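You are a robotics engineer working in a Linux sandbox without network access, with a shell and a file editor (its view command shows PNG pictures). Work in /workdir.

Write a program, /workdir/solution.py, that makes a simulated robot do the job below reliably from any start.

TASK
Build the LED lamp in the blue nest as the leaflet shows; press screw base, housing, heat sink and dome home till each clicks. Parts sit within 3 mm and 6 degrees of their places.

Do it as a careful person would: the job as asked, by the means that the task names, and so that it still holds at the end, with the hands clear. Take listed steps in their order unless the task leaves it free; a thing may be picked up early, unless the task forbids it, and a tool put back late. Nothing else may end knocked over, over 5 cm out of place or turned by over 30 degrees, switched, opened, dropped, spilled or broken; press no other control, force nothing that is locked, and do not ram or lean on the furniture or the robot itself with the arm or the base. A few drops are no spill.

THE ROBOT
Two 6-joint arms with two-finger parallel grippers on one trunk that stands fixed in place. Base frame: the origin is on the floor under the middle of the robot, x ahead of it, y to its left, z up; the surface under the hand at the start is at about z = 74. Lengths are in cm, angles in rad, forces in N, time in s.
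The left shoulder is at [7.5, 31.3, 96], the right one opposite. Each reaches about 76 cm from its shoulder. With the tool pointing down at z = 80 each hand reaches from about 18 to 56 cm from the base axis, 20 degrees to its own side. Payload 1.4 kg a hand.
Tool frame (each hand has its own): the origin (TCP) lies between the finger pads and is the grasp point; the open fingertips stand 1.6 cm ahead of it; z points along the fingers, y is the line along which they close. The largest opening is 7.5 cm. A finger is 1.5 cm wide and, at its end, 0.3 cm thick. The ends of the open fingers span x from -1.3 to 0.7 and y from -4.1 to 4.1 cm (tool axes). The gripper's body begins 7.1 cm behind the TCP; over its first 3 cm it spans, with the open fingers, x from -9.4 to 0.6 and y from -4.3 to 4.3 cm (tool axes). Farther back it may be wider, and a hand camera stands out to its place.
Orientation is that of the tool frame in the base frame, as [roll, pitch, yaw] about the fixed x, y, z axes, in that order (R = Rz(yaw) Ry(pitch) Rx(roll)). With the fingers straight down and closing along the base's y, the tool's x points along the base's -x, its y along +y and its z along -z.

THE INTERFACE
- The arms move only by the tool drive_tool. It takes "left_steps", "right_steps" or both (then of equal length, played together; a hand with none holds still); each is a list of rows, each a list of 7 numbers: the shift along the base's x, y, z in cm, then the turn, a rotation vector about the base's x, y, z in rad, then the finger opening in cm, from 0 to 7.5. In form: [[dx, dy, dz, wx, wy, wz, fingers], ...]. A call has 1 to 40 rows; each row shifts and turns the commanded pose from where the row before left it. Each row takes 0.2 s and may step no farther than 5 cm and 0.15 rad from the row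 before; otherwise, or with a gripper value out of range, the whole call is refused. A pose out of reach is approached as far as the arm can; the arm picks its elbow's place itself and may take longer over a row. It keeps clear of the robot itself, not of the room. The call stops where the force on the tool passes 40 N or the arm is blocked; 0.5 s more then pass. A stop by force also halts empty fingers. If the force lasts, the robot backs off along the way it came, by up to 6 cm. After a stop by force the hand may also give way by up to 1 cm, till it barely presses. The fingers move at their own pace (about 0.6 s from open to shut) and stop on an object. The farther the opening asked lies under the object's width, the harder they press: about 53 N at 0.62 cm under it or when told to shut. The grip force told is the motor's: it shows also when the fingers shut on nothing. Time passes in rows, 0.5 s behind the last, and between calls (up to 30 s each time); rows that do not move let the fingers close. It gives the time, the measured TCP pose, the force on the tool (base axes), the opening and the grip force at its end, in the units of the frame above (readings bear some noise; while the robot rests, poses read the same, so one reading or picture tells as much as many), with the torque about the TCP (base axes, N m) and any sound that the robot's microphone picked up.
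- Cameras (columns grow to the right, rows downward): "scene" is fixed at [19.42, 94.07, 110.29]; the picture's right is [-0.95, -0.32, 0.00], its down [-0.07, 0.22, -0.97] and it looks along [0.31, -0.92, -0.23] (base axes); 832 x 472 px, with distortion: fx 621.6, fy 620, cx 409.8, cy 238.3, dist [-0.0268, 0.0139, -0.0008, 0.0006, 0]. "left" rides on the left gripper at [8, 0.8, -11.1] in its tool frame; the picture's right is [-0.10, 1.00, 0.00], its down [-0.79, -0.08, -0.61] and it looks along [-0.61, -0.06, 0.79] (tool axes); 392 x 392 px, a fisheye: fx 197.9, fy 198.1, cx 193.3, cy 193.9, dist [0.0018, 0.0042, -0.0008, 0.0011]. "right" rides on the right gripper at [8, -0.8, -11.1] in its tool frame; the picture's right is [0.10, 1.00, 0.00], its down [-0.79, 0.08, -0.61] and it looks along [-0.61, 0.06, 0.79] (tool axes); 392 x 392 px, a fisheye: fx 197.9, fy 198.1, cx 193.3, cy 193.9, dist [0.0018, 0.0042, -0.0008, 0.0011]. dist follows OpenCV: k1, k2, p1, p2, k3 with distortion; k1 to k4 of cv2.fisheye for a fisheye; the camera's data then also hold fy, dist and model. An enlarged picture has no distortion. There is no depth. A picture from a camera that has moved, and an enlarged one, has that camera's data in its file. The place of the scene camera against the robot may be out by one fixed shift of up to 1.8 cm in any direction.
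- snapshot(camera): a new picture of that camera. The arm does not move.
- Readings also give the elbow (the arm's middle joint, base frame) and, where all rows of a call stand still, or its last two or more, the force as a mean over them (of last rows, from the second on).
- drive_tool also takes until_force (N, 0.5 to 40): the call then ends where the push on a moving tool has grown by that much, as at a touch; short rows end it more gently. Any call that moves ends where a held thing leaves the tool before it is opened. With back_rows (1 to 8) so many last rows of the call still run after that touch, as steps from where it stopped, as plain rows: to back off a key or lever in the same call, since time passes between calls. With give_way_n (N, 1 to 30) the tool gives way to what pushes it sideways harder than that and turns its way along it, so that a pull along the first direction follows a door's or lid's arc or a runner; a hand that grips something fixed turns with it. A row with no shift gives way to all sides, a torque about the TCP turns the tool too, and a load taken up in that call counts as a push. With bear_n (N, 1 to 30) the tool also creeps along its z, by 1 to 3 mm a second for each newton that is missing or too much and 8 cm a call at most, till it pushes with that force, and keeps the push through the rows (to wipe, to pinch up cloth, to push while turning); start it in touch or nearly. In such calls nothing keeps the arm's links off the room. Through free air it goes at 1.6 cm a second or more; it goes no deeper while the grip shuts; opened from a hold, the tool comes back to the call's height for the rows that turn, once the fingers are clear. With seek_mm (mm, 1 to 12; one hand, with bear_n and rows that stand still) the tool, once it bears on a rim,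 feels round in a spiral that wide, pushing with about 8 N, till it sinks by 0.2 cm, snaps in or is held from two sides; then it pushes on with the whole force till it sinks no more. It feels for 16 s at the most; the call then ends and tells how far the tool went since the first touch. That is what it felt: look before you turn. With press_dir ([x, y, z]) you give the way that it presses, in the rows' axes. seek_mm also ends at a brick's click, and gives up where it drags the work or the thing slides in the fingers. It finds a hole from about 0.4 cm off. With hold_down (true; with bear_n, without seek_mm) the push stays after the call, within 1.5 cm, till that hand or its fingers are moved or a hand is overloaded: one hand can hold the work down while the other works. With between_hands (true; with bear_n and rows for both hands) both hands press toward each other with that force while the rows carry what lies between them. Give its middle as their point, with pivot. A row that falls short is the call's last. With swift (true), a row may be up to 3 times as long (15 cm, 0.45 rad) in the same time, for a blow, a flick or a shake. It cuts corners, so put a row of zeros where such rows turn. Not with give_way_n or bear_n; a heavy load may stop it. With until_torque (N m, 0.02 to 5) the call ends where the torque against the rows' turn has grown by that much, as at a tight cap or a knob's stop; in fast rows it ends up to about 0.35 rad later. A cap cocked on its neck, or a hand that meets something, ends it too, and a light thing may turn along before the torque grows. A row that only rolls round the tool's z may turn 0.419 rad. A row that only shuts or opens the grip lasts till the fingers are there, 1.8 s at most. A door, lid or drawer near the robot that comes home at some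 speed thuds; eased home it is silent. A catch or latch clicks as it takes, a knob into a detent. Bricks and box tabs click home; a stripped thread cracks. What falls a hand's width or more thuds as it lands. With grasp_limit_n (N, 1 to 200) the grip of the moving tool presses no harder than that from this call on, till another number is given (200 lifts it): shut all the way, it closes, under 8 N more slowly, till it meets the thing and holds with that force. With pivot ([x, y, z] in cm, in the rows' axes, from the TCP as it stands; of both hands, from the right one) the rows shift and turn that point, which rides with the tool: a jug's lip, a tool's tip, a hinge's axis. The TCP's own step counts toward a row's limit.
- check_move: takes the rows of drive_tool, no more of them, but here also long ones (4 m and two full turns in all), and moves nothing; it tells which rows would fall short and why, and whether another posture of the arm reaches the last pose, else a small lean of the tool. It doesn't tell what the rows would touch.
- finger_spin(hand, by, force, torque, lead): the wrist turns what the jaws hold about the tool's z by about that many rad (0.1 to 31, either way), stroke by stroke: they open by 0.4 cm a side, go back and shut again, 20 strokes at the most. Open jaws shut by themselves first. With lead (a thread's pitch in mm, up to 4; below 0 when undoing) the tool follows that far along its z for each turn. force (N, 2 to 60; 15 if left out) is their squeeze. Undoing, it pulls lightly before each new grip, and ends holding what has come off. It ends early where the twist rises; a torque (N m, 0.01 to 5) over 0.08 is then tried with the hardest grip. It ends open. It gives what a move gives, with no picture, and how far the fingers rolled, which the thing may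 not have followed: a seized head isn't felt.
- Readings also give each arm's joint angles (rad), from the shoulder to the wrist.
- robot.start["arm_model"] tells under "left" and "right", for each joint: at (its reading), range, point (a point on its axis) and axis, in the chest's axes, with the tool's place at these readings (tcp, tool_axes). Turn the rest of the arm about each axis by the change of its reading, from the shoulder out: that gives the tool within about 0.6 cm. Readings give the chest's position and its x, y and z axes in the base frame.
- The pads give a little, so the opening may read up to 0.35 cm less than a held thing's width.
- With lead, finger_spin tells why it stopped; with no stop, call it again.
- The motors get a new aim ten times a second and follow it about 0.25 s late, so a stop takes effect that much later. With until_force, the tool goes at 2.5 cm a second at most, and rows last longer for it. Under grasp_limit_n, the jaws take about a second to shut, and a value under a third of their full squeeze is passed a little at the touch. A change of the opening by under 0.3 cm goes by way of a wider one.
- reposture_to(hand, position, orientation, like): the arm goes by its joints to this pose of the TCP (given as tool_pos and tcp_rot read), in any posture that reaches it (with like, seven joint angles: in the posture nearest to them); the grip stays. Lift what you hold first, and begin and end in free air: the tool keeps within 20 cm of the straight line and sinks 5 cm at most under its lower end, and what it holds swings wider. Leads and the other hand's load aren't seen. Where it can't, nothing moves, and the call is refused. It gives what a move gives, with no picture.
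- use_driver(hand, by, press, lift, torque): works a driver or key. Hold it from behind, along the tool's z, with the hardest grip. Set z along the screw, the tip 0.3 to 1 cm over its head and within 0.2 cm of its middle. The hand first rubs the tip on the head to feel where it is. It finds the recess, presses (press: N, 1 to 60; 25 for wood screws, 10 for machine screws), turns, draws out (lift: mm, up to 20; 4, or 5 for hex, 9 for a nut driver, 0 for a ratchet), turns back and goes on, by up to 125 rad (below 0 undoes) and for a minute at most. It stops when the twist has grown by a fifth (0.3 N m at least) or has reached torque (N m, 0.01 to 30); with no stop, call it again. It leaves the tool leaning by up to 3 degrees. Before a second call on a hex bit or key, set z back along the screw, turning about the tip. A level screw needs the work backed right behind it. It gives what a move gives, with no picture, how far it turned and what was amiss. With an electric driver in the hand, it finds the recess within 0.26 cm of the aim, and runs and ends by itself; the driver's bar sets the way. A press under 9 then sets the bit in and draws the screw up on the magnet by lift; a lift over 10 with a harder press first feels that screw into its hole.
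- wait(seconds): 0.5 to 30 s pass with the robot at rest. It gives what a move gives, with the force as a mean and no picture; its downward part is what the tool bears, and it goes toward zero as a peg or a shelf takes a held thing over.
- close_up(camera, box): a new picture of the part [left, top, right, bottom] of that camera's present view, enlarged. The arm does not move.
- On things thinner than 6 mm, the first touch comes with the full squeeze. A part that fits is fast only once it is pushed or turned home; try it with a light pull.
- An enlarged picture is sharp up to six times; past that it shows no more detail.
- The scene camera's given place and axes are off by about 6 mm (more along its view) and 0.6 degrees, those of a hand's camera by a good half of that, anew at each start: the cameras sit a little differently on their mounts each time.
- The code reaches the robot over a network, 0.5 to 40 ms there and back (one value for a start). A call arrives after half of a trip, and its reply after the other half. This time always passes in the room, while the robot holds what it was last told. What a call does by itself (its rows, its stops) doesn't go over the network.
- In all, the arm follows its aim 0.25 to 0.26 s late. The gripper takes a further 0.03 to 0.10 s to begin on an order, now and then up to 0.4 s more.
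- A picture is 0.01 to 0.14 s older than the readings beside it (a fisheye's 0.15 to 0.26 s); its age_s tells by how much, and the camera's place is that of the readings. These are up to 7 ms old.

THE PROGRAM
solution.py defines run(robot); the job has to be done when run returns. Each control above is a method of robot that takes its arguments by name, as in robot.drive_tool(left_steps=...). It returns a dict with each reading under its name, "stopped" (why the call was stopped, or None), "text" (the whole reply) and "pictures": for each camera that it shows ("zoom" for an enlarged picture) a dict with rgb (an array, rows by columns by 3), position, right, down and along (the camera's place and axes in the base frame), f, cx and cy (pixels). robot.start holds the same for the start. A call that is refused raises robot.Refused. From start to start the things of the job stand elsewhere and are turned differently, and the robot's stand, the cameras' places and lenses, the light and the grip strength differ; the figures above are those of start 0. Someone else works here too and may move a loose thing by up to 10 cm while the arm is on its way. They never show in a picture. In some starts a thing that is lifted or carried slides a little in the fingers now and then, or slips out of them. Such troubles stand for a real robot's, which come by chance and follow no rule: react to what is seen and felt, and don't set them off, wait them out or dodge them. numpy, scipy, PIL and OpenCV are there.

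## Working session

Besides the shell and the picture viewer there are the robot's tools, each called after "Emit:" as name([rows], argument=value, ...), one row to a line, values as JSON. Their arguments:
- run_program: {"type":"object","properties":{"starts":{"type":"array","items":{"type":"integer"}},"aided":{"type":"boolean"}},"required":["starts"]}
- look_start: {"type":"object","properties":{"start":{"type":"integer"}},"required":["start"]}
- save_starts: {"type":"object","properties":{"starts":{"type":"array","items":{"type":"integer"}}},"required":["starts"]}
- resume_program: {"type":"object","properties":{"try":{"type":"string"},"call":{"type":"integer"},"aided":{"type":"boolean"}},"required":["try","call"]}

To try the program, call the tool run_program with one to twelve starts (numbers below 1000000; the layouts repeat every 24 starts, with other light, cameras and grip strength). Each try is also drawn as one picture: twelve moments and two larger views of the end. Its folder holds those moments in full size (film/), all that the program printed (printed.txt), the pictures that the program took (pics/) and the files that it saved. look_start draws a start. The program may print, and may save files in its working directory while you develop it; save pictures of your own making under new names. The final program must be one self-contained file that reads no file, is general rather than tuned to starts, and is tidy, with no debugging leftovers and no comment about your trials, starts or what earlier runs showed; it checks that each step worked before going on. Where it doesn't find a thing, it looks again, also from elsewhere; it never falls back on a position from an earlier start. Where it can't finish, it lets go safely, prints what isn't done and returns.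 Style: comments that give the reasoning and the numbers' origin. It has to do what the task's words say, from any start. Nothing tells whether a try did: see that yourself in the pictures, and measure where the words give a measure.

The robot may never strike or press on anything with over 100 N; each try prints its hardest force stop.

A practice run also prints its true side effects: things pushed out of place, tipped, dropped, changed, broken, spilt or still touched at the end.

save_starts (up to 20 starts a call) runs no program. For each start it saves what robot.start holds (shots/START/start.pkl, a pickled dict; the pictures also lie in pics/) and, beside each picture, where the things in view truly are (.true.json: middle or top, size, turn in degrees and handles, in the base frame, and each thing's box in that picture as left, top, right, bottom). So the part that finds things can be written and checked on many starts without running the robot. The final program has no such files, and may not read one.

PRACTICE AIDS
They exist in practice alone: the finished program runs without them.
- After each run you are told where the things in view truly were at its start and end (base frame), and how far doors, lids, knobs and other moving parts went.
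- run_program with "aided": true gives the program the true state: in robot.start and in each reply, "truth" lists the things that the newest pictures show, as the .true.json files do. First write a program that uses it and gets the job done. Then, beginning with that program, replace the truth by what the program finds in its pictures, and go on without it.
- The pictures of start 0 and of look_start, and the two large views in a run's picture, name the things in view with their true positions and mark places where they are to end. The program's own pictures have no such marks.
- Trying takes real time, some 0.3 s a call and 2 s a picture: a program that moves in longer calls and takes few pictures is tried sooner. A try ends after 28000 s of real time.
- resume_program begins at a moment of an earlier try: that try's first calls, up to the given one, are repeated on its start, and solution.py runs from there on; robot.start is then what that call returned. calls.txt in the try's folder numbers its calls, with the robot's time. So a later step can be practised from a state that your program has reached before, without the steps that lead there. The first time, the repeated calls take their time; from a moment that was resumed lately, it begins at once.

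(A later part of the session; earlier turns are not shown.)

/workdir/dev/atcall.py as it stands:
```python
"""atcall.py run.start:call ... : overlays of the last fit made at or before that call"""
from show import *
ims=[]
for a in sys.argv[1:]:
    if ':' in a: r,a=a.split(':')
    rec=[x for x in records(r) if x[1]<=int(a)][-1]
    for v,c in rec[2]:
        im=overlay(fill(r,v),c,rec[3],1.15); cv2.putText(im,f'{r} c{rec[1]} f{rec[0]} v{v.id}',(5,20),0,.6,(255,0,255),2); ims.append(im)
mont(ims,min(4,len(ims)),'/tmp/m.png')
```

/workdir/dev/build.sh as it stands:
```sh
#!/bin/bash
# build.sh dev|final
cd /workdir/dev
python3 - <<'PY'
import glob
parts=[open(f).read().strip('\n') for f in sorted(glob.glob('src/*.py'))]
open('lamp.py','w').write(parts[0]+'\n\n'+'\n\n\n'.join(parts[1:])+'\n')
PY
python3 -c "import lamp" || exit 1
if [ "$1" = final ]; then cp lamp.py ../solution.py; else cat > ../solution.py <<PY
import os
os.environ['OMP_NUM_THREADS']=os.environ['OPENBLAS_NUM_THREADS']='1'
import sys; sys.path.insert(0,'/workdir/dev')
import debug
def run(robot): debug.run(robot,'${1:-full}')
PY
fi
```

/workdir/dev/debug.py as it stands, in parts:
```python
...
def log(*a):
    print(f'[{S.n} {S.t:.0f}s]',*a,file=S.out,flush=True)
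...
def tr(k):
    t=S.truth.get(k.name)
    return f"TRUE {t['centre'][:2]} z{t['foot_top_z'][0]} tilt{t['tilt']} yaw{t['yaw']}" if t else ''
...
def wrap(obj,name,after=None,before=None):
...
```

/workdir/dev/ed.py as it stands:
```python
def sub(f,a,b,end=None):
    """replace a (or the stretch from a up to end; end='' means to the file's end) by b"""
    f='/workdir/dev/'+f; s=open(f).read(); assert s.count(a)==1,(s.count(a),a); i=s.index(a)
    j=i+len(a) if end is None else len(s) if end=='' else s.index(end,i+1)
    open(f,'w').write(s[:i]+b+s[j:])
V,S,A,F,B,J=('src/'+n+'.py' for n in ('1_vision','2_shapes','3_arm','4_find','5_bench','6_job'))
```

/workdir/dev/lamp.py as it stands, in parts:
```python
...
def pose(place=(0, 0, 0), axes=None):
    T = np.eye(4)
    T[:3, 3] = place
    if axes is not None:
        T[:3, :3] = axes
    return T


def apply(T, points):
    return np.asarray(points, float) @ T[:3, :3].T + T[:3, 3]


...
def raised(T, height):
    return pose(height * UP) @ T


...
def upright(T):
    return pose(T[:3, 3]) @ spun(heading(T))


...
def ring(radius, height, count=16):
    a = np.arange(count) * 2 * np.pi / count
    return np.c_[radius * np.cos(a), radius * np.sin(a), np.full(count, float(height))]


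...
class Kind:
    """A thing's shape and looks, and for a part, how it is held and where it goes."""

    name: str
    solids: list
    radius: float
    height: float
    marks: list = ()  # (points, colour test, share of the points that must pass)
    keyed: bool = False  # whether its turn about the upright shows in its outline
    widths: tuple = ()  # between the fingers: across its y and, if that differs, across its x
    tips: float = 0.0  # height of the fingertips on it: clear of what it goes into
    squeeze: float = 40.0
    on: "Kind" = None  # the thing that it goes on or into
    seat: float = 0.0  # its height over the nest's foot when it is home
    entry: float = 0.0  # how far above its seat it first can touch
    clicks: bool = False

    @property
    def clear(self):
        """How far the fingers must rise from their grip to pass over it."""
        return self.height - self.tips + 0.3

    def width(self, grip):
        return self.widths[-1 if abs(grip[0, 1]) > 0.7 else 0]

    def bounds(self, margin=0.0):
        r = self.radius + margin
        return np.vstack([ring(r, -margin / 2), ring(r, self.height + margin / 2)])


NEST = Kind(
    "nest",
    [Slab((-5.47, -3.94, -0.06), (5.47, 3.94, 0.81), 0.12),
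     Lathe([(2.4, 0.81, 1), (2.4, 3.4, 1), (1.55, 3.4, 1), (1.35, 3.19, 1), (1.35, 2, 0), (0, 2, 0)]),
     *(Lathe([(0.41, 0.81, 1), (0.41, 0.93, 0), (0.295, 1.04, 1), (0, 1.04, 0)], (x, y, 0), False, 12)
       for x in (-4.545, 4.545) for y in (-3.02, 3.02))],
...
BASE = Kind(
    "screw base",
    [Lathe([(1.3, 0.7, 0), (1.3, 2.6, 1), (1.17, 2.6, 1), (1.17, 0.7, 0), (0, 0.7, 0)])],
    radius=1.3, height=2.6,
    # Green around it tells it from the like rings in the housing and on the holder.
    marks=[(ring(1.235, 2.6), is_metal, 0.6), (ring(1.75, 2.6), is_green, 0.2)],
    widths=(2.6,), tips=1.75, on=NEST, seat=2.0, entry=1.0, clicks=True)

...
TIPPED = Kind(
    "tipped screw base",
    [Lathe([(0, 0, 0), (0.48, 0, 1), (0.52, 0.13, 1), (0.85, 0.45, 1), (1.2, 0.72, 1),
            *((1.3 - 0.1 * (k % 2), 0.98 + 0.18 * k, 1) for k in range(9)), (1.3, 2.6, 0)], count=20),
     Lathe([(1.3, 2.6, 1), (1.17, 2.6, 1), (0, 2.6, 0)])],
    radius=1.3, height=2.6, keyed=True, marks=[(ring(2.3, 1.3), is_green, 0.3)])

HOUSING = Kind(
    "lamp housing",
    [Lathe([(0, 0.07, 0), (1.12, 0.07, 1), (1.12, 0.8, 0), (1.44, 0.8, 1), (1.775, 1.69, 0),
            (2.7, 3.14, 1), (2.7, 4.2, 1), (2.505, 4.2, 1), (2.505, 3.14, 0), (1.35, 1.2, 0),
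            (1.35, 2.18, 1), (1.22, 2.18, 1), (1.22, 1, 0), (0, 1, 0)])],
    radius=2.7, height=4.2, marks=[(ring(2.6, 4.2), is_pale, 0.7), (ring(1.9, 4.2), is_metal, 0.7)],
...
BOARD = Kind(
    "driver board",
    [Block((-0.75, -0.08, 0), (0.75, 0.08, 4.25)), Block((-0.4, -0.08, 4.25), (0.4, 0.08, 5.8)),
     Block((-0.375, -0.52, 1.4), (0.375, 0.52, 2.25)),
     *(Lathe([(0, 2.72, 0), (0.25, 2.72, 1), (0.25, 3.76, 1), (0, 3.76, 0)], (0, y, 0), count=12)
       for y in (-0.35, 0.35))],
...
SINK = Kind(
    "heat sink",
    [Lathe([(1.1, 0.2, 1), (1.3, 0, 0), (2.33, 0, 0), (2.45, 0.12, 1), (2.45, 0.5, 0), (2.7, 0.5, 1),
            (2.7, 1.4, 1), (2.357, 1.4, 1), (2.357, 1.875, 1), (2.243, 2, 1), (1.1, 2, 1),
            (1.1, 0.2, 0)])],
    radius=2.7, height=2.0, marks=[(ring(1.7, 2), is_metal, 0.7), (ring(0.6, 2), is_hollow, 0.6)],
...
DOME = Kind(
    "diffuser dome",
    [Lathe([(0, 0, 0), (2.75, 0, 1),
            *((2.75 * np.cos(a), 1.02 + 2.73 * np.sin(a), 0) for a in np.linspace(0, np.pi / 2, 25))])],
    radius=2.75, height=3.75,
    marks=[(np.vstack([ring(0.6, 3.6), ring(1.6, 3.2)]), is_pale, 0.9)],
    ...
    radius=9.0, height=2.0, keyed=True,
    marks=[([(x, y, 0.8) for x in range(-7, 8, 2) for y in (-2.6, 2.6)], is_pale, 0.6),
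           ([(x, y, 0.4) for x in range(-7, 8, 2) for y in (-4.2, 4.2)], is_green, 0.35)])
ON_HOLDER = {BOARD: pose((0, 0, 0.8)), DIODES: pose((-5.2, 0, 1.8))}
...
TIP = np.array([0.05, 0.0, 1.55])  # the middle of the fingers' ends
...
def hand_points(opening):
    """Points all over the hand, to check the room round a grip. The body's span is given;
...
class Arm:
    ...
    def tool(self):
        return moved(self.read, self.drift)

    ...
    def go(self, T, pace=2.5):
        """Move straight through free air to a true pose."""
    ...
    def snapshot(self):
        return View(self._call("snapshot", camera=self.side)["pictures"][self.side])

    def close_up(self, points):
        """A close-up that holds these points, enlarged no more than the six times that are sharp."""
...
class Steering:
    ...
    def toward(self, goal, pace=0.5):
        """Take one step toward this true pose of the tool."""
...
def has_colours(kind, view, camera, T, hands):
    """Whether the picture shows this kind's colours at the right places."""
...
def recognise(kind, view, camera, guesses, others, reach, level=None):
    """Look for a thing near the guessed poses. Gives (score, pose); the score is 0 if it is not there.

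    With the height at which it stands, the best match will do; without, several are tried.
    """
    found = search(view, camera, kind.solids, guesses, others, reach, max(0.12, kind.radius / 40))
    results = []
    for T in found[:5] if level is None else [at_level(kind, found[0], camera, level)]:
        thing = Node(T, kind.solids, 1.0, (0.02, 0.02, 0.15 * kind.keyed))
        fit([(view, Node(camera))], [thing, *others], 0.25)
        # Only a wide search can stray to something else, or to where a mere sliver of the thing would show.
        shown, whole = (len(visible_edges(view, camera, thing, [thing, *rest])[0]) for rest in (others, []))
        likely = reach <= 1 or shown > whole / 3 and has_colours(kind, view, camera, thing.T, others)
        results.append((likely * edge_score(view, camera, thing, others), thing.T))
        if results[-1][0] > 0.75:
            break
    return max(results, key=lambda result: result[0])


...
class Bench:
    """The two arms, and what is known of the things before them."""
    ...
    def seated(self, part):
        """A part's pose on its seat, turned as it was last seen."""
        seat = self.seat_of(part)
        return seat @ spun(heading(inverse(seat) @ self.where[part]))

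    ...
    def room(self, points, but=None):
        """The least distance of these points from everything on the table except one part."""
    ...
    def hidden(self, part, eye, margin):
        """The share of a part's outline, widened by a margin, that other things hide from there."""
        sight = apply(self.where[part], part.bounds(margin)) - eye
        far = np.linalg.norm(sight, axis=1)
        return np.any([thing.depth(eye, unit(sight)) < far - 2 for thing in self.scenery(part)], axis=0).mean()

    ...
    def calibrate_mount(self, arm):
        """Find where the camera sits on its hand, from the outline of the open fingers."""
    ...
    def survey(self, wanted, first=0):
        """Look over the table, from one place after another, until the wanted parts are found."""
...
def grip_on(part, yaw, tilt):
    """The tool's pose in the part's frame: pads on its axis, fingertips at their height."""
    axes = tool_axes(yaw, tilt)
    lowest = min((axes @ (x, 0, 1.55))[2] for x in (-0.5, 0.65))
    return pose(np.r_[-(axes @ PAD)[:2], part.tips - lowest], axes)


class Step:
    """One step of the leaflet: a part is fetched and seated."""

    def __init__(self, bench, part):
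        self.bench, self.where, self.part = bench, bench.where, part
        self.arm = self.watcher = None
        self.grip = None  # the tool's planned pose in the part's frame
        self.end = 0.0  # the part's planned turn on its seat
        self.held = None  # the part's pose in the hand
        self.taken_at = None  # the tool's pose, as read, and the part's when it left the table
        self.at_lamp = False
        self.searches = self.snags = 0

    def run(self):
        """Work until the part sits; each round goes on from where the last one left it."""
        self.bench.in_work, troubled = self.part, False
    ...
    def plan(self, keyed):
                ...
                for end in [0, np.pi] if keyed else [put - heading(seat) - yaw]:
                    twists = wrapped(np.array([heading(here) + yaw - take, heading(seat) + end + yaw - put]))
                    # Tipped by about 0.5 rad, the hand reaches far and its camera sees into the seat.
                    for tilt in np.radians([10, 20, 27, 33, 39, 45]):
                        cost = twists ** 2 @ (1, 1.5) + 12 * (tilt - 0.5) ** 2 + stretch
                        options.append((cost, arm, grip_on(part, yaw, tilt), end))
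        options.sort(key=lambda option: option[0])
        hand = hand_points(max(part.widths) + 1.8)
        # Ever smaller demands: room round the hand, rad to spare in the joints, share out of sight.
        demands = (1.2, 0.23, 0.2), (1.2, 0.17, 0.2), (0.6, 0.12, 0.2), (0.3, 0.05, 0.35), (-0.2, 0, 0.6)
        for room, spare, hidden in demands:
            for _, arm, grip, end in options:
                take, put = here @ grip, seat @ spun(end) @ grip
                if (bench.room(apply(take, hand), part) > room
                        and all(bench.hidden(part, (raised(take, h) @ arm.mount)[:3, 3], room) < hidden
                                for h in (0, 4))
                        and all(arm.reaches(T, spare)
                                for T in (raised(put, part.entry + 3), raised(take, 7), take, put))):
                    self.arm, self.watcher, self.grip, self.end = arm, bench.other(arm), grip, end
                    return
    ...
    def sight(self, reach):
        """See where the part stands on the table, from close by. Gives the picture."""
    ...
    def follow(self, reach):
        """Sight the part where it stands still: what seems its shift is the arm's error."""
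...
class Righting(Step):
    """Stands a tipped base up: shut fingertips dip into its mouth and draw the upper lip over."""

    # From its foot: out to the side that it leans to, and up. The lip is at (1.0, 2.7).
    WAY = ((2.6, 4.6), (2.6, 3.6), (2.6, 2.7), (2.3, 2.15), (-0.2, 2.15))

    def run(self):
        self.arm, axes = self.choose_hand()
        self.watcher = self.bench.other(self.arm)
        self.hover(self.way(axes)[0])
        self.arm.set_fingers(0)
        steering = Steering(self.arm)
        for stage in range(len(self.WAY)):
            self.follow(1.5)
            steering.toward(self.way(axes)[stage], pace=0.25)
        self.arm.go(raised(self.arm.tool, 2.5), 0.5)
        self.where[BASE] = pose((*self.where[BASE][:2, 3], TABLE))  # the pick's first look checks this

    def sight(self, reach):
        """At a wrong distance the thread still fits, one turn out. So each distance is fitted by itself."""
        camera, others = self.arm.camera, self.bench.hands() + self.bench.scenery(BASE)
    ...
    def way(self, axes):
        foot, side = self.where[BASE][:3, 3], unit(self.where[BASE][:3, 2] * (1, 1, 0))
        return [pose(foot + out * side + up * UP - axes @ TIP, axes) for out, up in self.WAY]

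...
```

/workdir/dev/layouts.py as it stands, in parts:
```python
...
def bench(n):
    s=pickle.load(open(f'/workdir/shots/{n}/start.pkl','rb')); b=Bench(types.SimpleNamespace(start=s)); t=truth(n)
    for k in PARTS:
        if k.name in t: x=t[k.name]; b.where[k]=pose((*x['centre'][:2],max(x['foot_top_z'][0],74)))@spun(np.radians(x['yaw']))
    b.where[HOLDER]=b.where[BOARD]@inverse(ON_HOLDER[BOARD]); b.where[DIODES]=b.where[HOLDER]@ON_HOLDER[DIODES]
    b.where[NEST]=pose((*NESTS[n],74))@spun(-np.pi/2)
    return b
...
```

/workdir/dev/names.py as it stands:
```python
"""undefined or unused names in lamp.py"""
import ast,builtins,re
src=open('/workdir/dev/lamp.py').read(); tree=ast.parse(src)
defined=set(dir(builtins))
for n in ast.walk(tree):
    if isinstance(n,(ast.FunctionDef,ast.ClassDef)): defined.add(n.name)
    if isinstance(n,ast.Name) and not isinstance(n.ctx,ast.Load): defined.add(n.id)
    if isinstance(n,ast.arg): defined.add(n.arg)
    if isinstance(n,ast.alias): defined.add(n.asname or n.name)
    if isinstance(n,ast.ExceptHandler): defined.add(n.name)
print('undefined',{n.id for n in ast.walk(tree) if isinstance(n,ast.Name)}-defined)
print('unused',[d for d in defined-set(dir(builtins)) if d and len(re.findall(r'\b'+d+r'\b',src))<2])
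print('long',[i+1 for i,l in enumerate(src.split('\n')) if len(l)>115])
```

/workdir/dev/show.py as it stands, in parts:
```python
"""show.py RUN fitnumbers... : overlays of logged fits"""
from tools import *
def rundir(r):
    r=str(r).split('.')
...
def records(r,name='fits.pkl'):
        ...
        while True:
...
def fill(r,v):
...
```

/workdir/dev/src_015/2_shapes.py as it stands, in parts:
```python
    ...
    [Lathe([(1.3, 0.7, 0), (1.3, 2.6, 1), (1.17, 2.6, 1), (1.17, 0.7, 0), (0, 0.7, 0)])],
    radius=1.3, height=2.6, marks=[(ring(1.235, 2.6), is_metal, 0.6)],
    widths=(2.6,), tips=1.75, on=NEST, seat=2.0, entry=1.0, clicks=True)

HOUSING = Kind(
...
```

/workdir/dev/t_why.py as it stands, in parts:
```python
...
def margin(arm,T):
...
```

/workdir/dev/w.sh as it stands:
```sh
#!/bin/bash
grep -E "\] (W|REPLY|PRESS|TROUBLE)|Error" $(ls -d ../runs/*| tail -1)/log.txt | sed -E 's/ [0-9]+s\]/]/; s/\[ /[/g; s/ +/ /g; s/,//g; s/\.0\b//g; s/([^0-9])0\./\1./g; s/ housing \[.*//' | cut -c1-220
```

```bash
cd /workdir/runs; grep -E "screw base|sight scr|TROUBLE" 062_start252/log.txt | grep -vE "identify.* (0\.[0-4][0-9]) screw" | sed -E 's/ [0-9]+s\]/]/; s/\[ /[/g; s/ +/ /g; s/,//g; s/\.0\b//g; s/([^0-9])0\./\1./g; s/lamho.*//' | cut -c1-170 | head -60
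```

```text
[70] identify [56.50 3.25] .71 screw base [55.55 3.32 74.86] TRUE [56.3 3.3] z73 tilt51 yaw-53 f331 scrba:.00/74 
[88] PLAN screw base left yaw 2 tilt 27 endyaw -34
[94] TROUBLE the screw base is not where it was seen
[96] RELEASE screw base
[110] identify [56.50 2.75] .56 screw base [55.63 3.13 74.60] TRUE [56.3 3.2] z73 tilt46 yaw-54 f706 scrba:.00/74 
[117] identify [55.50 3.50] .78 screw base [55.70 3.17 74.53] TRUE [56.3 3.2] z73 tilt46 yaw-54 f797 scrba:.00/74 
[131] TROUBLE the tipped screw base is not where it was seen
[133] RELEASE screw base
[184] identify [49.25 17.50] .63 screw base [50.63 16.43 74.90] TRUE [51.1 15.7] z73.1 tilt45 yaw-2 f1537 scrba:.00/74.1 
[201] PLAN screw base left yaw -17 tilt 27 endyaw -34
[203] TROUBLE the screw base is not where it was seen
[205] RELEASE screw base
[227] identify [50.25 17.00] .95 screw base [50.77 16.70 74.23] TRUE [50.7 16.7] z74 tilt0 yaw-2 f1988 scrba:.95/74.2 
[227] PLAN screw base left yaw -17 tilt 27 endyaw -34
[230] TROUBLE the screw base is not where it was seen
[232] RELEASE screw base
[247] identify [50.00 17.00] .97 screw base [50.72 16.64 74.15] TRUE [50.7 16.7] z74 tilt0 yaw-2 f2206 scrba:.97/74.1 
[247] PLAN screw base left yaw -17 tilt 27 endyaw -34
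[250] TROUBLE the screw base is not where it was seen
[252] RELEASE screw base
[266] identify [50.50 15.50] .86 screw base [50.85 16.47 74.02] TRUE [50.7 16.7] z74 tilt0 yaw-2 f2364 scrba:.86/74 
[268] PLAN screw base left yaw -17 tilt 27 endyaw -34
[272] TROUBLE the screw base is not where it was seen
[274] RELEASE screw base
[291] identify [50.50 16.50] .98 screw base [50.83 16.60 74.04] TRUE [50.7 16.7] z74 tilt0 yaw-2 f2673 scrba:.98/74 
[292] PLAN screw base left yaw -17 tilt 27 endyaw -34
[295] TROUBLE the screw base is not where it was seen
[297] RELEASE screw base
[313] identify [50.75 15.75] .89 screw base [50.87 16.38 74.10] TRUE [50.7 16.7] z74 tilt0 yaw-2 f2921 scrba:.89/74.1 
[314] PLAN screw base left yaw -17 tilt 27 endyaw -34
[318] TROUBLE the screw base is not where it was seen
[320] RELEASE screw base
[334] identify [50.00 16.50] .95 screw base [50.73 16.58 74.13] TRUE [50.7 16.7] z74 tilt0 yaw-2 f3169 scrba:.95/74.1 
[335] PLAN screw base left yaw -17 tilt 27 endyaw -34
[338] TROUBLE the screw base is not where it was seen
[340] RELEASE screw base
[354] identify [50.00 16.50] .97 screw base [50.72 16.62 74.11] TRUE [50.7 16.7] z74 tilt0 yaw-2 f3416 scrba:.97/74.1 
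[355] PLAN screw base left yaw -17 tilt 27 endyaw -34
[358] TROUBLE the screw base is not where it was seen
[360] RELEASE screw base
[362] TROUBLE the screw base could not be seated
```

```bash
cd /workdir/runs; awk -F'[][ ]' '($2>=70 && $2<=94) || ($2>=117 && $2<=131) || ($2>=227&&$2<=230)' 062_start252/log.txt | grep -v identify | sed -E 's/ [0-9]+s\]/]/; s/\[ /[/g; s/ +/ /g; s/,//g; s/\.0\b//g; s/([^0-9])0\./\1./g' | cut -c1-150; cd ../dev;  python3 t_tip.py 62.252 0 | head -24; python3 atcall.py 62.252:87 94 129 131 203 227 230 272
```

```text
[73] go left [.05 .12 -.35] [.00 .29 -.33] [57.46 3.92 84.82]
[74] go left [-.04 .01 -.22] [-.27 .31 -.08] [57.55 4.03 81.73]
[75] sight_nest left True [.55 .71 -.51] [-.25 2.99 -.79] f392 .95
[88] go left [.15 -.10 .60] [-.30 -.55 .00] [53.91 2.67 80.24]
[88] PLAN screw base left yaw 2 tilt 27 endyaw -34
[90] go left [.12 .03 .51] [-.22 -.40 .00] [53.85 2.60 84.37]
[91] go left [-.04 -.07 -.17] [.12 -.08 .13] [54.63 2.29 85.05]
[92] go left [-.04 .07 -.40] [.12 -.08 .13] [54.63 2.15 82.45]
[93] sight_nest left True [.63 .81 -.47] [-.29 2.93 -.25] f488 .88
[94] TROUBLE the screw base is not where it was seen
[118] go left [.26 .06 -.22] [-.21 .18 -.15] [57.38 3.93 84.43]
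[119] go left [.14 .17 -.41] [-.26 .08 -.15] [57.50 3.82 81.63]
[120] sight_nest left True [.56 .73 -.47] [-.37 2.76 -.69] f798 .93
[131] TROUBLE the tipped screw base is not where it was seen
[227] PLAN screw base left yaw -17 tilt 27 endyaw -34
[228] go left [.30 -.14 -.04] [.09 .05 -.54] [50.22 16.94 84.43]
[229] go left [.06 -.12 -.29] [.17 .44 -.45] [50.46 16.92 80.28]
[230] TROUBLE the screw base is not where it was seen
70 0.69 [55.55  3.32 74.86] lean 46 to 9 [56.3, 3.3, 75.3] 51 -53.0 [0.53, 0.43, 0.39]
76 0.95 [54.71  2.4  70.8 ] lean 46 to 8 [56.3, 3.3, 75.3] 51 -53.0 [0.78, 0.77, 0.75]
78 0.86 [55.72  3.22 74.64] lean 50 to 7 [56.3, 3.3, 75.3] 51 -53.0 [0.85, 0.85, 0.83]
80 0.87 [55.67  3.   74.62] lean 51 to 6 [56.3, 3.3, 75.3] 51 -53.0 [0.87, 0.87, 0.87]
82 0.88 [55.7   3.26 74.63] lean 51 to 6 [56.3, 3.3, 75.3] 51 -53.0 [0.88, 0.88, 0.88]
84 0.87 [55.77  3.28 74.64] lean 52 to 6 [56.3, 3.3, 75.3] 51 -53.0 [0.87, 0.87, 0.87]
86 0.86 [55.75  3.25 74.71] lean 51 to 5 [56.3, 3.3, 75.3] 50 -53.0 [0.86, 0.86, 0.85]
110 0.56 [55.63  3.13 74.6 ] lean 45 to 3 [56.3, 3.2, 75.3] 46 -54.0 [0.44, 0.37, 0.34]
117 0.77 [55.7   3.17 74.53] lean 45 to 3 [56.3, 3.2, 75.3] 46 -54.0 [0.5, 0.44, 0.39]
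121 0.84 [54.05  3.22 71.82] lean 45 to 4 [56.3, 3.2, 75.3] 46 -54.0 [0.77, 0.77, 0.75]
123 0.81 [55.89  3.18 74.42] lean 46 to 3 [56.3, 3.2, 75.3] 46 -54.0 [0.81, 0.81, 0.81]
125 0.89 [55.73  2.98 74.43] lean 46 to 3 [56.3, 3.2, 75.3] 46 -54.0 [0.89, 0.88, 0.88]
127 0.89 [56.01  3.38 74.41] lean 46 to 3 [56.3, 3.2, 75.3] 46 -54.0 [0.88, 0.88, 0.87]
129 0.89 [55.69  2.94 74.48] lean 46 to 3 [56.3, 3.2, 75.3] 46 -54.0 [0.89, 0.88, 0.88]
131 0.46 [56.12  2.99 74.34] lean 45 to -0 [56.4, 3.2, 75.3] 34 -49.0 [0.45, 0.43, 0.38]
184 0.64 [50.63 16.43 74.9 ] lean 45 to -65 [51.1, 15.7, 75.3] 45 -2.0 [0.56, 0.56, 0.35]
189 0.86 [51.22 16.48 74.37] lean 45 to -66 [51.1, 15.7, 75.3] 45 -2.0 [0.86, 0.86, 0.86]
191 0.92 [50.61 16.42 74.99] lean 45 to -66 [51.1, 15.7, 75.3] 45 -2.0 [0.91, 0.91, 0.91]
193 0.90 [50.62 16.5  74.84] lean 45 to -66 [51.1, 15.7, 75.3] 45 -2.0 [0.89, 0.57, 0.56]
195 0.92 [50.57 16.19 74.95] lean 45 to -67 [51.1, 15.7, 75.3] 45 -2.0 [0.59, 0.59, 0.48]
197 0.90 [50.61 16.4  74.91] lean 45 to -67 [51.1, 15.7, 75.3] 45 -2.0 [0.9, 0.89, 0.89]
199 0.89 [50.72 16.65 74.89] lean 45 to -66 [51.1, 15.7, 75.3] 45 -2.0 [0.89, 0.57, 0.57]
227 0.55 [52.35 15.82 74.39] lean 45 to 151 [50.7, 16.7, 75.3] 0 -2.0 [0.54, 0.53, 0.38]
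247 0.59 [52.21 15.83 74.44] lean 45 to 151 [50.7, 16.7, 75.3] 0 -2.0 [0.55, 0.45, 0.41]
```

View /tmp/m.png

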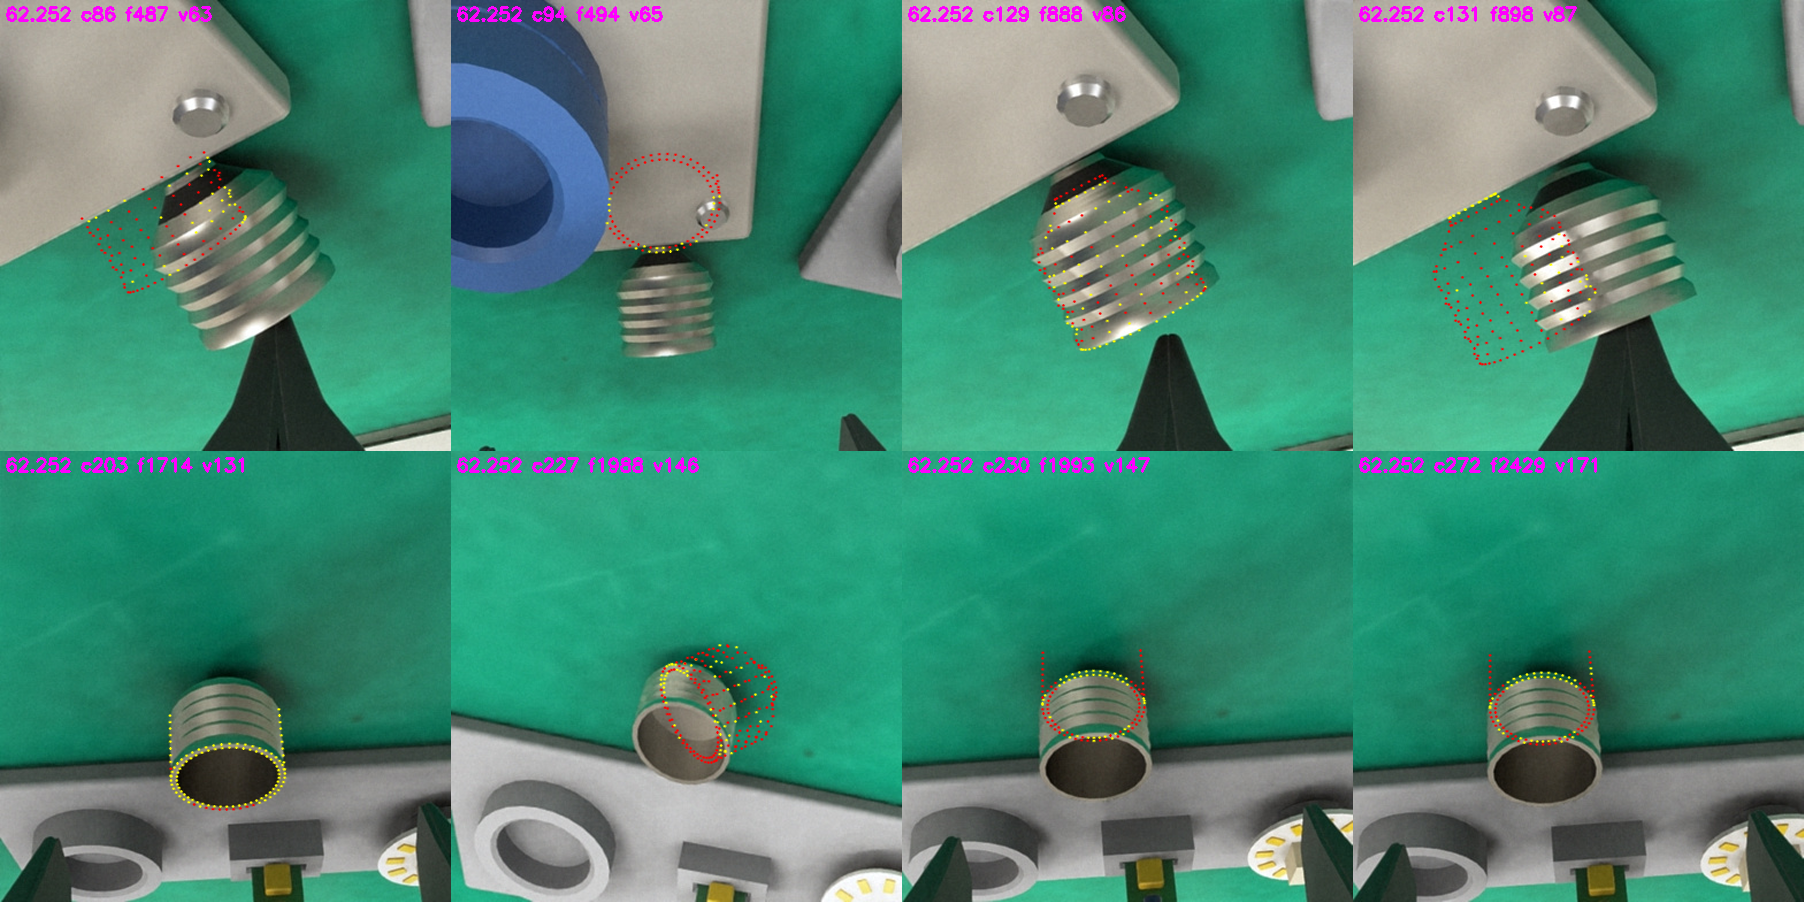

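```bash
cd /workdir/dev; for s in 253 255 262 268; do grep -E "identify.* (0\.[6-9].|1.00) screw|sight scr|TROUBLE" ../runs/062_start$s/log.txt | sed -E 's/ [0-9]+s\]/]/; s/\[ /[/g; s/ +/ /g; s/,//g; s/\.0\b//g; s/([^0-9])0\./\1./g; s/f[0-9]+ scr.*//; s/lean.*TRUE/TRUE/' | head -5; echo; done; cat exps.py | head -40; grep -n "has_colours" src/*
```

```text
[14] identify [65.50 -5.25] 1.00 screw base [65.94 -5.69 74.01] TRUE [65.5 -6.4] z74 tilt0 yaw-95 
[19] sight scrba:.79/73.1 [65.92 -6.36 73.15] TRUE [65.5 -6.4] z74 tilt0 yaw-95 f48
[22] sight scrba:.77/74 [66.17 -5.77 74.05] TRUE [65.5 -6.4] z74 tilt0 yaw-95 f49
[24] sight scrba:.94/74.2 [65.89 -5.73 74.15] TRUE [65.5 -6.4] z74 tilt0 yaw-95 f50
[26] sight scrba:.95/73.5 [65.56 -5.70 73.49] TRUE [65.5 -6.4] z74 tilt0 yaw-95 f51

[14] identify [36.25 -8.75] .97 screw base [36.22 -8.71 74.11] TRUE [35.9 -7.8] z74 tilt0 yaw-48 
[20] TROUBLE the screw base is not where it was seen
[37] identify [35.75 -.25] .94 screw base [35.87 -.15 74.16] TRUE [35.8 .7] z74 tilt0 yaw-57 
[42] sight scrba:.99/74.6 [35.18 -.76 74.59] TRUE [35.8 .7] z74 tilt0 yaw-57 f331
[45] sight scrba:.98/74.1 [35.78 -.14 74.13] TRUE [35.8 .7] z74 tilt0 yaw-57 f332

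[13] identify [51.75 -20.50] .94 screw base [52.27 -21.14 73.93] TRUE [53 -20.3] z74 tilt0 yaw-148 
[27] TROUBLE the screw base is not where it was seen
[43] identify [43.75 -20.00] .95 screw base [44.05 -20.53 73.93] TRUE [44.8 -19.9] z74 tilt0 yaw-138 
[49] sight scrba:.92/74.3 [44.23 -20.44 74.31] TRUE [44.8 -19.9] z74 tilt0 yaw-138 f327
[52] sight scrba:.93/73.9 [44.03 -20.51 73.93] TRUE [44.8 -19.9] z74 tilt0 yaw-138 f328

[13] identify [63.25 4.00] .99 screw base [63.80 3.94 74.00] TRUE [64.2 6.4] z74 tilt0 yaw-175 
[18] TROUBLE the screw base is not where it was seen
[33] identify [60.00 -4.25] .97 screw base [60.83 -5.11 74.03] TRUE [61.7 -2.8] z74 tilt0 yaw-170 
[39] sight scrba:.97/75 [61.67 -1.92 75.03] TRUE [61.7 -2.8] z74 tilt0 yaw-170 f296
[42] sight scrba:.98/73.9 [60.79 -5.03 73.86] TRUE [61.7 -2.8] z74 tilt0 yaw-170 f297

from debug import *
def lampz(t): return ' '.join(f"{x['name'].split()[-1]} {x['centre']} t{x['tilt']}" for x in t if x['name'] in ('screw base','lamp housing'))
def restore(robot,run,name):
    """A Bench as it stood after that part's inspection in that run."""
    now=dict(robot.start)
    robot.start=pickle.load(open(f'/workdir/runs/{run}/start.pkl','rb')); job=Bench(robot); job.arms[0].readings.update(now)
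    with open(f'/workdir/runs/{run}/state.pkl','rb') as f:
        while True:
            n,part,where,arms,caught=pickle.load(f)
            if part==name: break
    kinds={k.name:k for k in (*PARTS,NEST,HOLDER)}
    job.where.update({kinds[k]:v for k,v in where.items()}); job.caught={kinds[k] for k in caught}
    for a,s in zip(job.arms,arms): a.mount,a.drift,a.aim,a.fingers,a.drift_at_nest=s
    job.done=list(PARTS[:PARTS.index(kinds[name])+1])
    return job
def press(P):
    run=open('/workdir/dev/which').read().strip()
    b=restore(P,run,'diffuser dome'); n=b.where[NEST][:3,3]
    def after(r,a,*x):
        if all(np.linalg.norm(q.tool[:3,3]-n)<7 for q in b.arms):
            log('ST',a.side[0],*[f"{apply(q.tool,(0.05,0,1.55))-n} {q.lead[:3]} {np.array(q.readings[q.side+'_contact_force']).round(0).tolist()} |" for q in b.arms],S.truth['lamp housing']['yaw'],S.truth['lamp housing']['tilt'])
            S.k=getattr(S,'k',0)+1
            if False:
                vs=[q.close_up(n+np.vstack([ring(3,3),ring(3,6)])) for q in b.arms]; log('PIC',*[v.id for v in vs])
    wrap(Arm,'step',after)
    lamp.press_base(b,4.05)
def watch(job):
    """log the true tip places after each drive near the lamp"""
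    nest=job.where[NEST][:3,3]; drive=Arm.drive; sight=Bench.sight_nest.__wrapped__
    def d(a,rows,**k):
        r=drive(a,rows,**k)
        if a.tool[2,3]<TABLE+9 and a.opening<1:
            dr=a.drift.copy(); dn=a.drift_at_nest.copy(); t0=apply(a.tool,TIP)-nest
            ok=sight(job,a,1.0); t1=apply(a.tool,TIP)-nest; a.drift,a.drift_at_nest=dr,dn
            log('W',a.side[0],np.sum(rows,axis=0)[:3],'thought',t0,'seen',t1,ok,'lead',a.lead[:3],deg(a.lead[3:]),'F',a.readings[a.side+'_contact_force'],lampz(S.truth.values()))
        return r
    Arm.drive=d
def press2(P):
    job=restore(P,'031_start124','diffuser dome'); watch(job)
    for height in (4.05, 3.9, 4.15):
src/4_find.py:34:def has_colours(kind, view, camera, T, hands):
src/4_find.py:77:        likely = reach <= 1 or shown > whole / 3 and has_colours(kind, view, camera, thing.T, others)
src/5_bench.py:177:            if nest.quality < 0.6 or not has_colours(NEST, view, arm.camera, nest.T, self.hands()):
```

```bash
cd /workdir/dev; grep -E "identify.* (0\.[6-9].|1.00) screw|sight scr|TROUBLE|PLAN scr|INSPECT scr|TOOK scr" ../runs/062_start253/log.txt | sed -E 's/ [0-9]+s\]/]/; s/\[ /[/g; s/ +/ /g; s/,//g; s/\.0\b//g; s/([^0-9])0\./\1./g; s/f[0-9]+ scr.*//; s/lean\[[^]]*\]//' | head -32 | cut -c1-150
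```

```text
[14] identify [65.50 -5.25] 1.00 screw base [65.94 -5.69 74.01] TRUE [65.5 -6.4] z74 tilt0 yaw-95 
[15] PLAN screw base right yaw 22 tilt 39 endyaw 34
[19] sight scrba:.79/73.1 [65.92 -6.36 73.15]  yaw-0 tool [66.07 -5.88 81.13] TRUE [65.5 -6.4] z74 tilt0 yaw-95 f48
[22] sight scrba:.77/74 [66.17 -5.77 74.05]  yaw-0 tool [64.94 -6.16 78.80] TRUE [65.5 -6.4] z74 tilt0 yaw-95 f49
[24] sight scrba:.94/74.2 [65.89 -5.73 74.15]  yaw-0 tool [65.65 -5.76 79.70] TRUE [65.5 -6.4] z74 tilt0 yaw-95 f50
[26] sight scrba:.95/73.5 [65.56 -5.70 73.49]  yaw-0 tool [65.23 -5.97 78.52] TRUE [65.5 -6.4] z74 tilt0 yaw-95 f51
[28] sight scrba:.87/74.2 [66.87 -5.11 74.16]  yaw-0 tool [65.43 -5.85 77.86] TRUE [65.5 -6.4] z74 tilt0 yaw-95 f52
[30] TROUBLE the screw base is not where it was seen
[46] identify [65.25 -5.50] 1.00 screw base [65.94 -5.63 74.05] TRUE [65.5 -6.4] z74 tilt0 yaw-95 
[47] PLAN screw base right yaw -8 tilt 45 endyaw 34
[52] TROUBLE the screw base is not where it was seen
[67] identify [65.50 -6.25] 1.00 screw base [65.85 -5.85 74.06] TRUE [65.5 -6.4] z74 tilt0 yaw-95 
[69] PLAN screw base right yaw 2 tilt 45 endyaw 34
[72] sight scrba:.91/74.1 [66.12 -5.50 74.09]  yaw-0 tool [65.25 -5.78 81.03] TRUE [65.5 -6.4] z74 tilt0 yaw-95 f513
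[75] sight scrba:.89/74 [65.66 -5.65 74.00]  yaw-0 tool [64.79 -5.93 78.90] TRUE [65.5 -6.4] z74 tilt0 yaw-95 f514
[77] sight scrba:.85/74.1 [65.84 -5.86 74.06]  yaw-0 tool [65.19 -5.92 77.62] TRUE [65.5 -6.4] z74 tilt0 yaw-95 f515
[79] sight scrba:.86/74.2 [65.87 -5.80 74.15]  yaw-0 tool [65.36 -5.79 77.63] TRUE [65.5 -6.4] z74 tilt0 yaw-95 f516
[81] sight scrba:.88/74 [65.85 -5.86 74.02]  yaw-0 tool [65.22 -5.89 77.43] TRUE [65.5 -6.4] z74 tilt0 yaw-95 f517
[84] sight scrba:.91/74.2 [65.89 -5.71 74.19]  yaw0 tool [65.18 -5.79 77.55] TRUE [65.5 -6.2] z74.1 tilt0 yaw-95 f518
[84] TOOK screw base [.07 .05] 2.49
[134] INSPECT screw base True off[-.00 .01 .01] rot[.08 .02 -.00] [-.00 -.00 2.00]  yaw-0 TRUE [51 0] z76 tilt0 yaw-64
```

```bash
cd /workdir/dev; python3 - <<'E'
from t_why import *
for n in (13,4):
  b=bench(n); here=upright(b.where[BASE]); hand=hand_points(4.4)
  arm=b.arms[n==13]
  for yaw in range(-30,61,10) if n==13 else range(-60,21,10):
    row=[]
    for tilt in (33,39,45,50):
        take=pose(here[:3,3])@grip_on(BASE,np.radians(yaw),np.radians(tilt))
        row.append(f"{tilt}: m{margin(arm,take):.2f}/{margin(arm,raised(take,7)):.2f} r{b.room(apply(take,hand),BASE):.1f} h{max(b.hidden(BASE,(raised(take,h)@arm.mount)[:3,3],0.6) for h in (0,4)):.1f}")
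    print(n,yaw,*row,sep=' | ')
E
```

```text
13 | -30 | 33: m-1.00/-1.00 r3.2 h0.0 | 39: m-1.00/-1.00 r1.8 h0.0 | 45: m-1.00/-1.00 r0.5 h0.0 | 50: m-1.00/-1.00 r-1.0 h0.0
13 | -20 | 33: m-1.00/-1.00 r3.2 h0.0 | 39: m-1.00/-1.00 r1.8 h0.0 | 45: m0.06/-1.00 r0.5 h0.0 | 50: m0.16/0.12 r-1.0 h0.0
13 | -10 | 33: m-1.00/-1.00 r2.7 h0.0 | 39: m-1.00/-1.00 r1.8 h0.0 | 45: m0.18/0.14 r0.5 h0.0 | 50: m0.24/0.22 r-0.6 h0.0
13 | 0 | 33: m-1.00/-1.00 r2.4 h0.0 | 39: m0.12/0.02 r1.0 h0.0 | 45: m0.22/0.20 r0.6 h0.0 | 50: m0.28/0.26 r0.7 h0.0
13 | 10 | 33: m-1.00/-1.00 r2.4 h0.0 | 39: m0.16/0.10 r1.0 h0.0 | 45: m0.26/0.22 r-0.3 h0.0 | 50: m0.30/0.28 r-1.5 h0.5
13 | 20 | 33: m-1.00/-1.00 r2.4 h0.0 | 39: m0.18/0.12 r1.0 h0.0 | 45: m0.26/0.24 r-0.3 h0.5 | 50: m0.30/0.30 r-1.5 h1.0
13 | 30 | 33: m-1.00/-1.00 r2.4 h0.0 | 39: m0.16/0.12 r1.0 h0.0 | 45: m0.26/0.24 r-0.3 h0.3 | 50: m0.30/0.30 r-1.5 h1.0
13 | 40 | 33: m-1.00/-1.00 r2.2 h0.0 | 39: m0.14/0.06 r1.0 h0.0 | 45: m0.24/0.20 r-0.3 h0.0 | 50: m0.30/0.28 r-1.4 h0.0
13 | 50 | 33: m-1.00/-1.00 r2.2 h0.0 | 39: m0.06/-1.00 r1.0 h0.0 | 45: m0.20/0.16 r-0.0 h0.0 | 50: m0.26/0.24 r-0.0 h0.0
13 | 60 | 33: m-1.00/-1.00 r2.2 h0.0 | 39: m-1.00/-1.00 r1.2 h0.0 | 45: m0.12/0.04 r-0.2 h0.0 | 50: m0.20/0.16 r-0.1 h0.0
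4 | -60 | 33: m-1.00/-1.00 r0.4 h0.0 | 39: m0.08/-1.00 r0.2 h0.0 | 45: m0.18/0.14 r0.2 h0.0 | 50: m0.24/0.22 r0.1 h0.0
4 | -50 | 33: m-1.00/-1.00 r0.4 h0.0 | 39: m0.16/0.10 r0.2 h0.0 | 45: m0.24/0.22 r0.1 h0.0 | 50: m0.30/0.28 r0.0 h0.0
4 | -40 | 33: m0.04/-1.00 r0.5 h0.0 | 39: m0.20/0.16 r0.4 h0.0 | 45: m0.28/0.26 r0.3 h0.0 | 50: m0.30/0.30 r0.2 h0.0
4 | -30 | 33: m0.08/-1.00 r0.9 h0.0 | 39: m0.22/0.18 r0.8 h0.0 | 45: m0.30/0.28 r0.5 h0.1 | 50: m0.30/0.30 r-0.7 h0.1
4 | -20 | 33: m0.10/-1.00 r1.2 h0.1 | 39: m0.22/0.18 r1.0 h0.2 | 45: m0.30/0.28 r0.5 h0.2 | 50: m0.30/0.30 r-0.7 h0.3
4 | -10 | 33: m0.08/-1.00 r1.3 h0.2 | 39: m0.22/0.18 r1.1 h0.3 | 45: m0.28/0.26 r0.5 h0.3 | 50: m0.30/0.30 r-0.7 h0.7
4 | 0 | 33: m-1.00/-1.00 r1.8 h0.3 | 39: m0.18/0.14 r1.6 h0.5 | 45: m0.26/0.24 r0.5 h0.5 | 50: m0.30/0.30 r-0.7 h0.8
4 | 10 | 33: m-1.00/-1.00 r1.5 h0.3 | 39: m0.14/0.04 r1.3 h0.5 | 45: m0.22/0.20 r1.1 h0.5 | 50: m0.28/0.26 r1.0 h0.9
4 | 20 | 33: m-1.00/-1.00 r1.2 h0.2 | 39: m-1.00/-1.00 r1.0 h0.3 | 45: m0.14/0.10 r0.7 h0.4 | 50: m0.22/0.18 r0.5 h0.7
```

```bash
cd /workdir/dev; python3 - <<'E'
from ed import *
sub(S,'''    marks: list = ()  # (points, colour test, share of the points that must pass)
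''','''    marks: list = ()  # (points, colour test, share of the points that must pass)
    setting: list = ()  # the like for the table round it, which does not show from everywhere
''')
sub(S,'''    radius=1.3, height=2.6,
    # Green around it tells it from the like rings in the housing and on the holder.
    marks=[(ring(1.235, 2.6), is_metal, 0.6), (ring(1.75, 2.6), is_green, 0.2)],
''','''    radius=1.3, height=2.6, marks=[(ring(1.235, 2.6), is_metal, 0.6)],
    setting=[(ring(1.75, 2.6), is_green, 0.2)],  # unlike the rings in the housing and on the holder
''')
sub(S,"keyed=True, marks=[(ring(2.3, 1.3), is_green, 0.3)])","keyed=True, setting=[(ring(2.3, 1.3), is_green, 0.3)])")
sub(S,'''is_pale, 0.6),
           ([(x, y, 0.4)''','''is_pale, 0.6)],
    setting=[([(x, y, 0.4)''')
sub(F,'''def has_colours(kind, view, camera, T, hands):
    """Whether the picture shows this kind's colours at the right places."""
    for points, test, share in kind.marks:''','''def has_colours(marks, view, camera, T, hands):
    """Whether the picture shows a thing's colours at the right places."""
    for points, test, share in marks:''')
sub(F,'''    With the height at which it stands, the best match will do; without, several are tried.
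    """
''','''    With the height at which it stands, the best match will do if its setting fits; without, several are tried.
    """
    marks = kind.marks if level is None else [*kind.marks, *kind.setting]
''')
sub(F,"and has_colours(kind, view","and has_colours(marks, view")
sub(B,"has_colours(NEST, view","has_colours(NEST.marks, view")
sub(J,'''        # Ever smaller demands: room round the hand, rad to spare in the joints, share out of sight.
''','''        for room, spare, hidden in self.DEMANDS:
''',end='''            for _, arm, grip, end in options:''')
sub(J,'''    """One step of the leaflet: a part is fetched and seated."""

''','''    """One step of the leaflet: a part is fetched and seated."""

    # Ever smaller demands on a grip: cm of room round the hand, rad to spare in the joints, share out of sight.
    DEMANDS = ((1.2, 0.23, 0.2), (1.2, 0.17, 0.2), (0.5, 0.17, 0.35), (0.5, 0.1, 0.35), (0.3, 0.05, 0.35),
               (-0.2, 0, 0.6))

''')
sub(J,'''        for stage in range(len(self.WAY)):
            self.follow(1.5)
            steering.toward(self.way(axes)[stage], pace=0.25)
        self.arm.go(raised(self.arm.tool, 2.5), 0.5)
''','''        try:
            for stage in range(len(self.WAY)):
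                if stage < 4:  # from then on the base moves
                    self.follow(1.5)
                steering.toward(self.way(axes)[stage], pace=0.15)
        finally:  # fingers that opened in its mouth would fling it away
            self.arm.go(raised(self.arm.tool, 2.5), 0.5)
''')
sub(J,"WAY = ((2.6, 4.6), (2.6, 3.6), (2.6, 2.7), (2.3, 2.15), (-0.2, 2.15))","WAY = ((2.6, 4.6), (2.6, 3.6), (2.6, 2.7), (2.3, 2.15), (-0.2, 2.15), (0.3, 1.7))")
E
cat >> exps.py <<'E'
def tipped(P):
    b=Bench(P); start=int(os.getcwd().split('start')[-1]) if 'start' in os.getcwd() else 0
    for a in b.arms: b.calibrate_mount(a)
    def after(r,j):
        P.wait(seconds=1); P.snapshot(camera=j.arm.side); print('RIGHT',tr(BASE))
    wrap(Righting,'run',after)
    def tw(r,s,*a):
        if s.arm.opening<1 and s.arm.tool[2,3]<79.5: s.arm.close_up(apply(b.where[BASE],TIPPED.bounds(1.5))); log('TW',apply(s.arm.tool,TIP),tr(BASE),S.npic)
    wrap(Steering,'toward',tw)
    b.survey([BASE]); b.survey([HOUSING,DOME,SINK,BOARD])
    s=Step(b,BASE); s.carry=lambda:1/0
    s.run()
E
./build.sh tipped; python3 names.py
```

```text
undefined set()
unused []
long []
```

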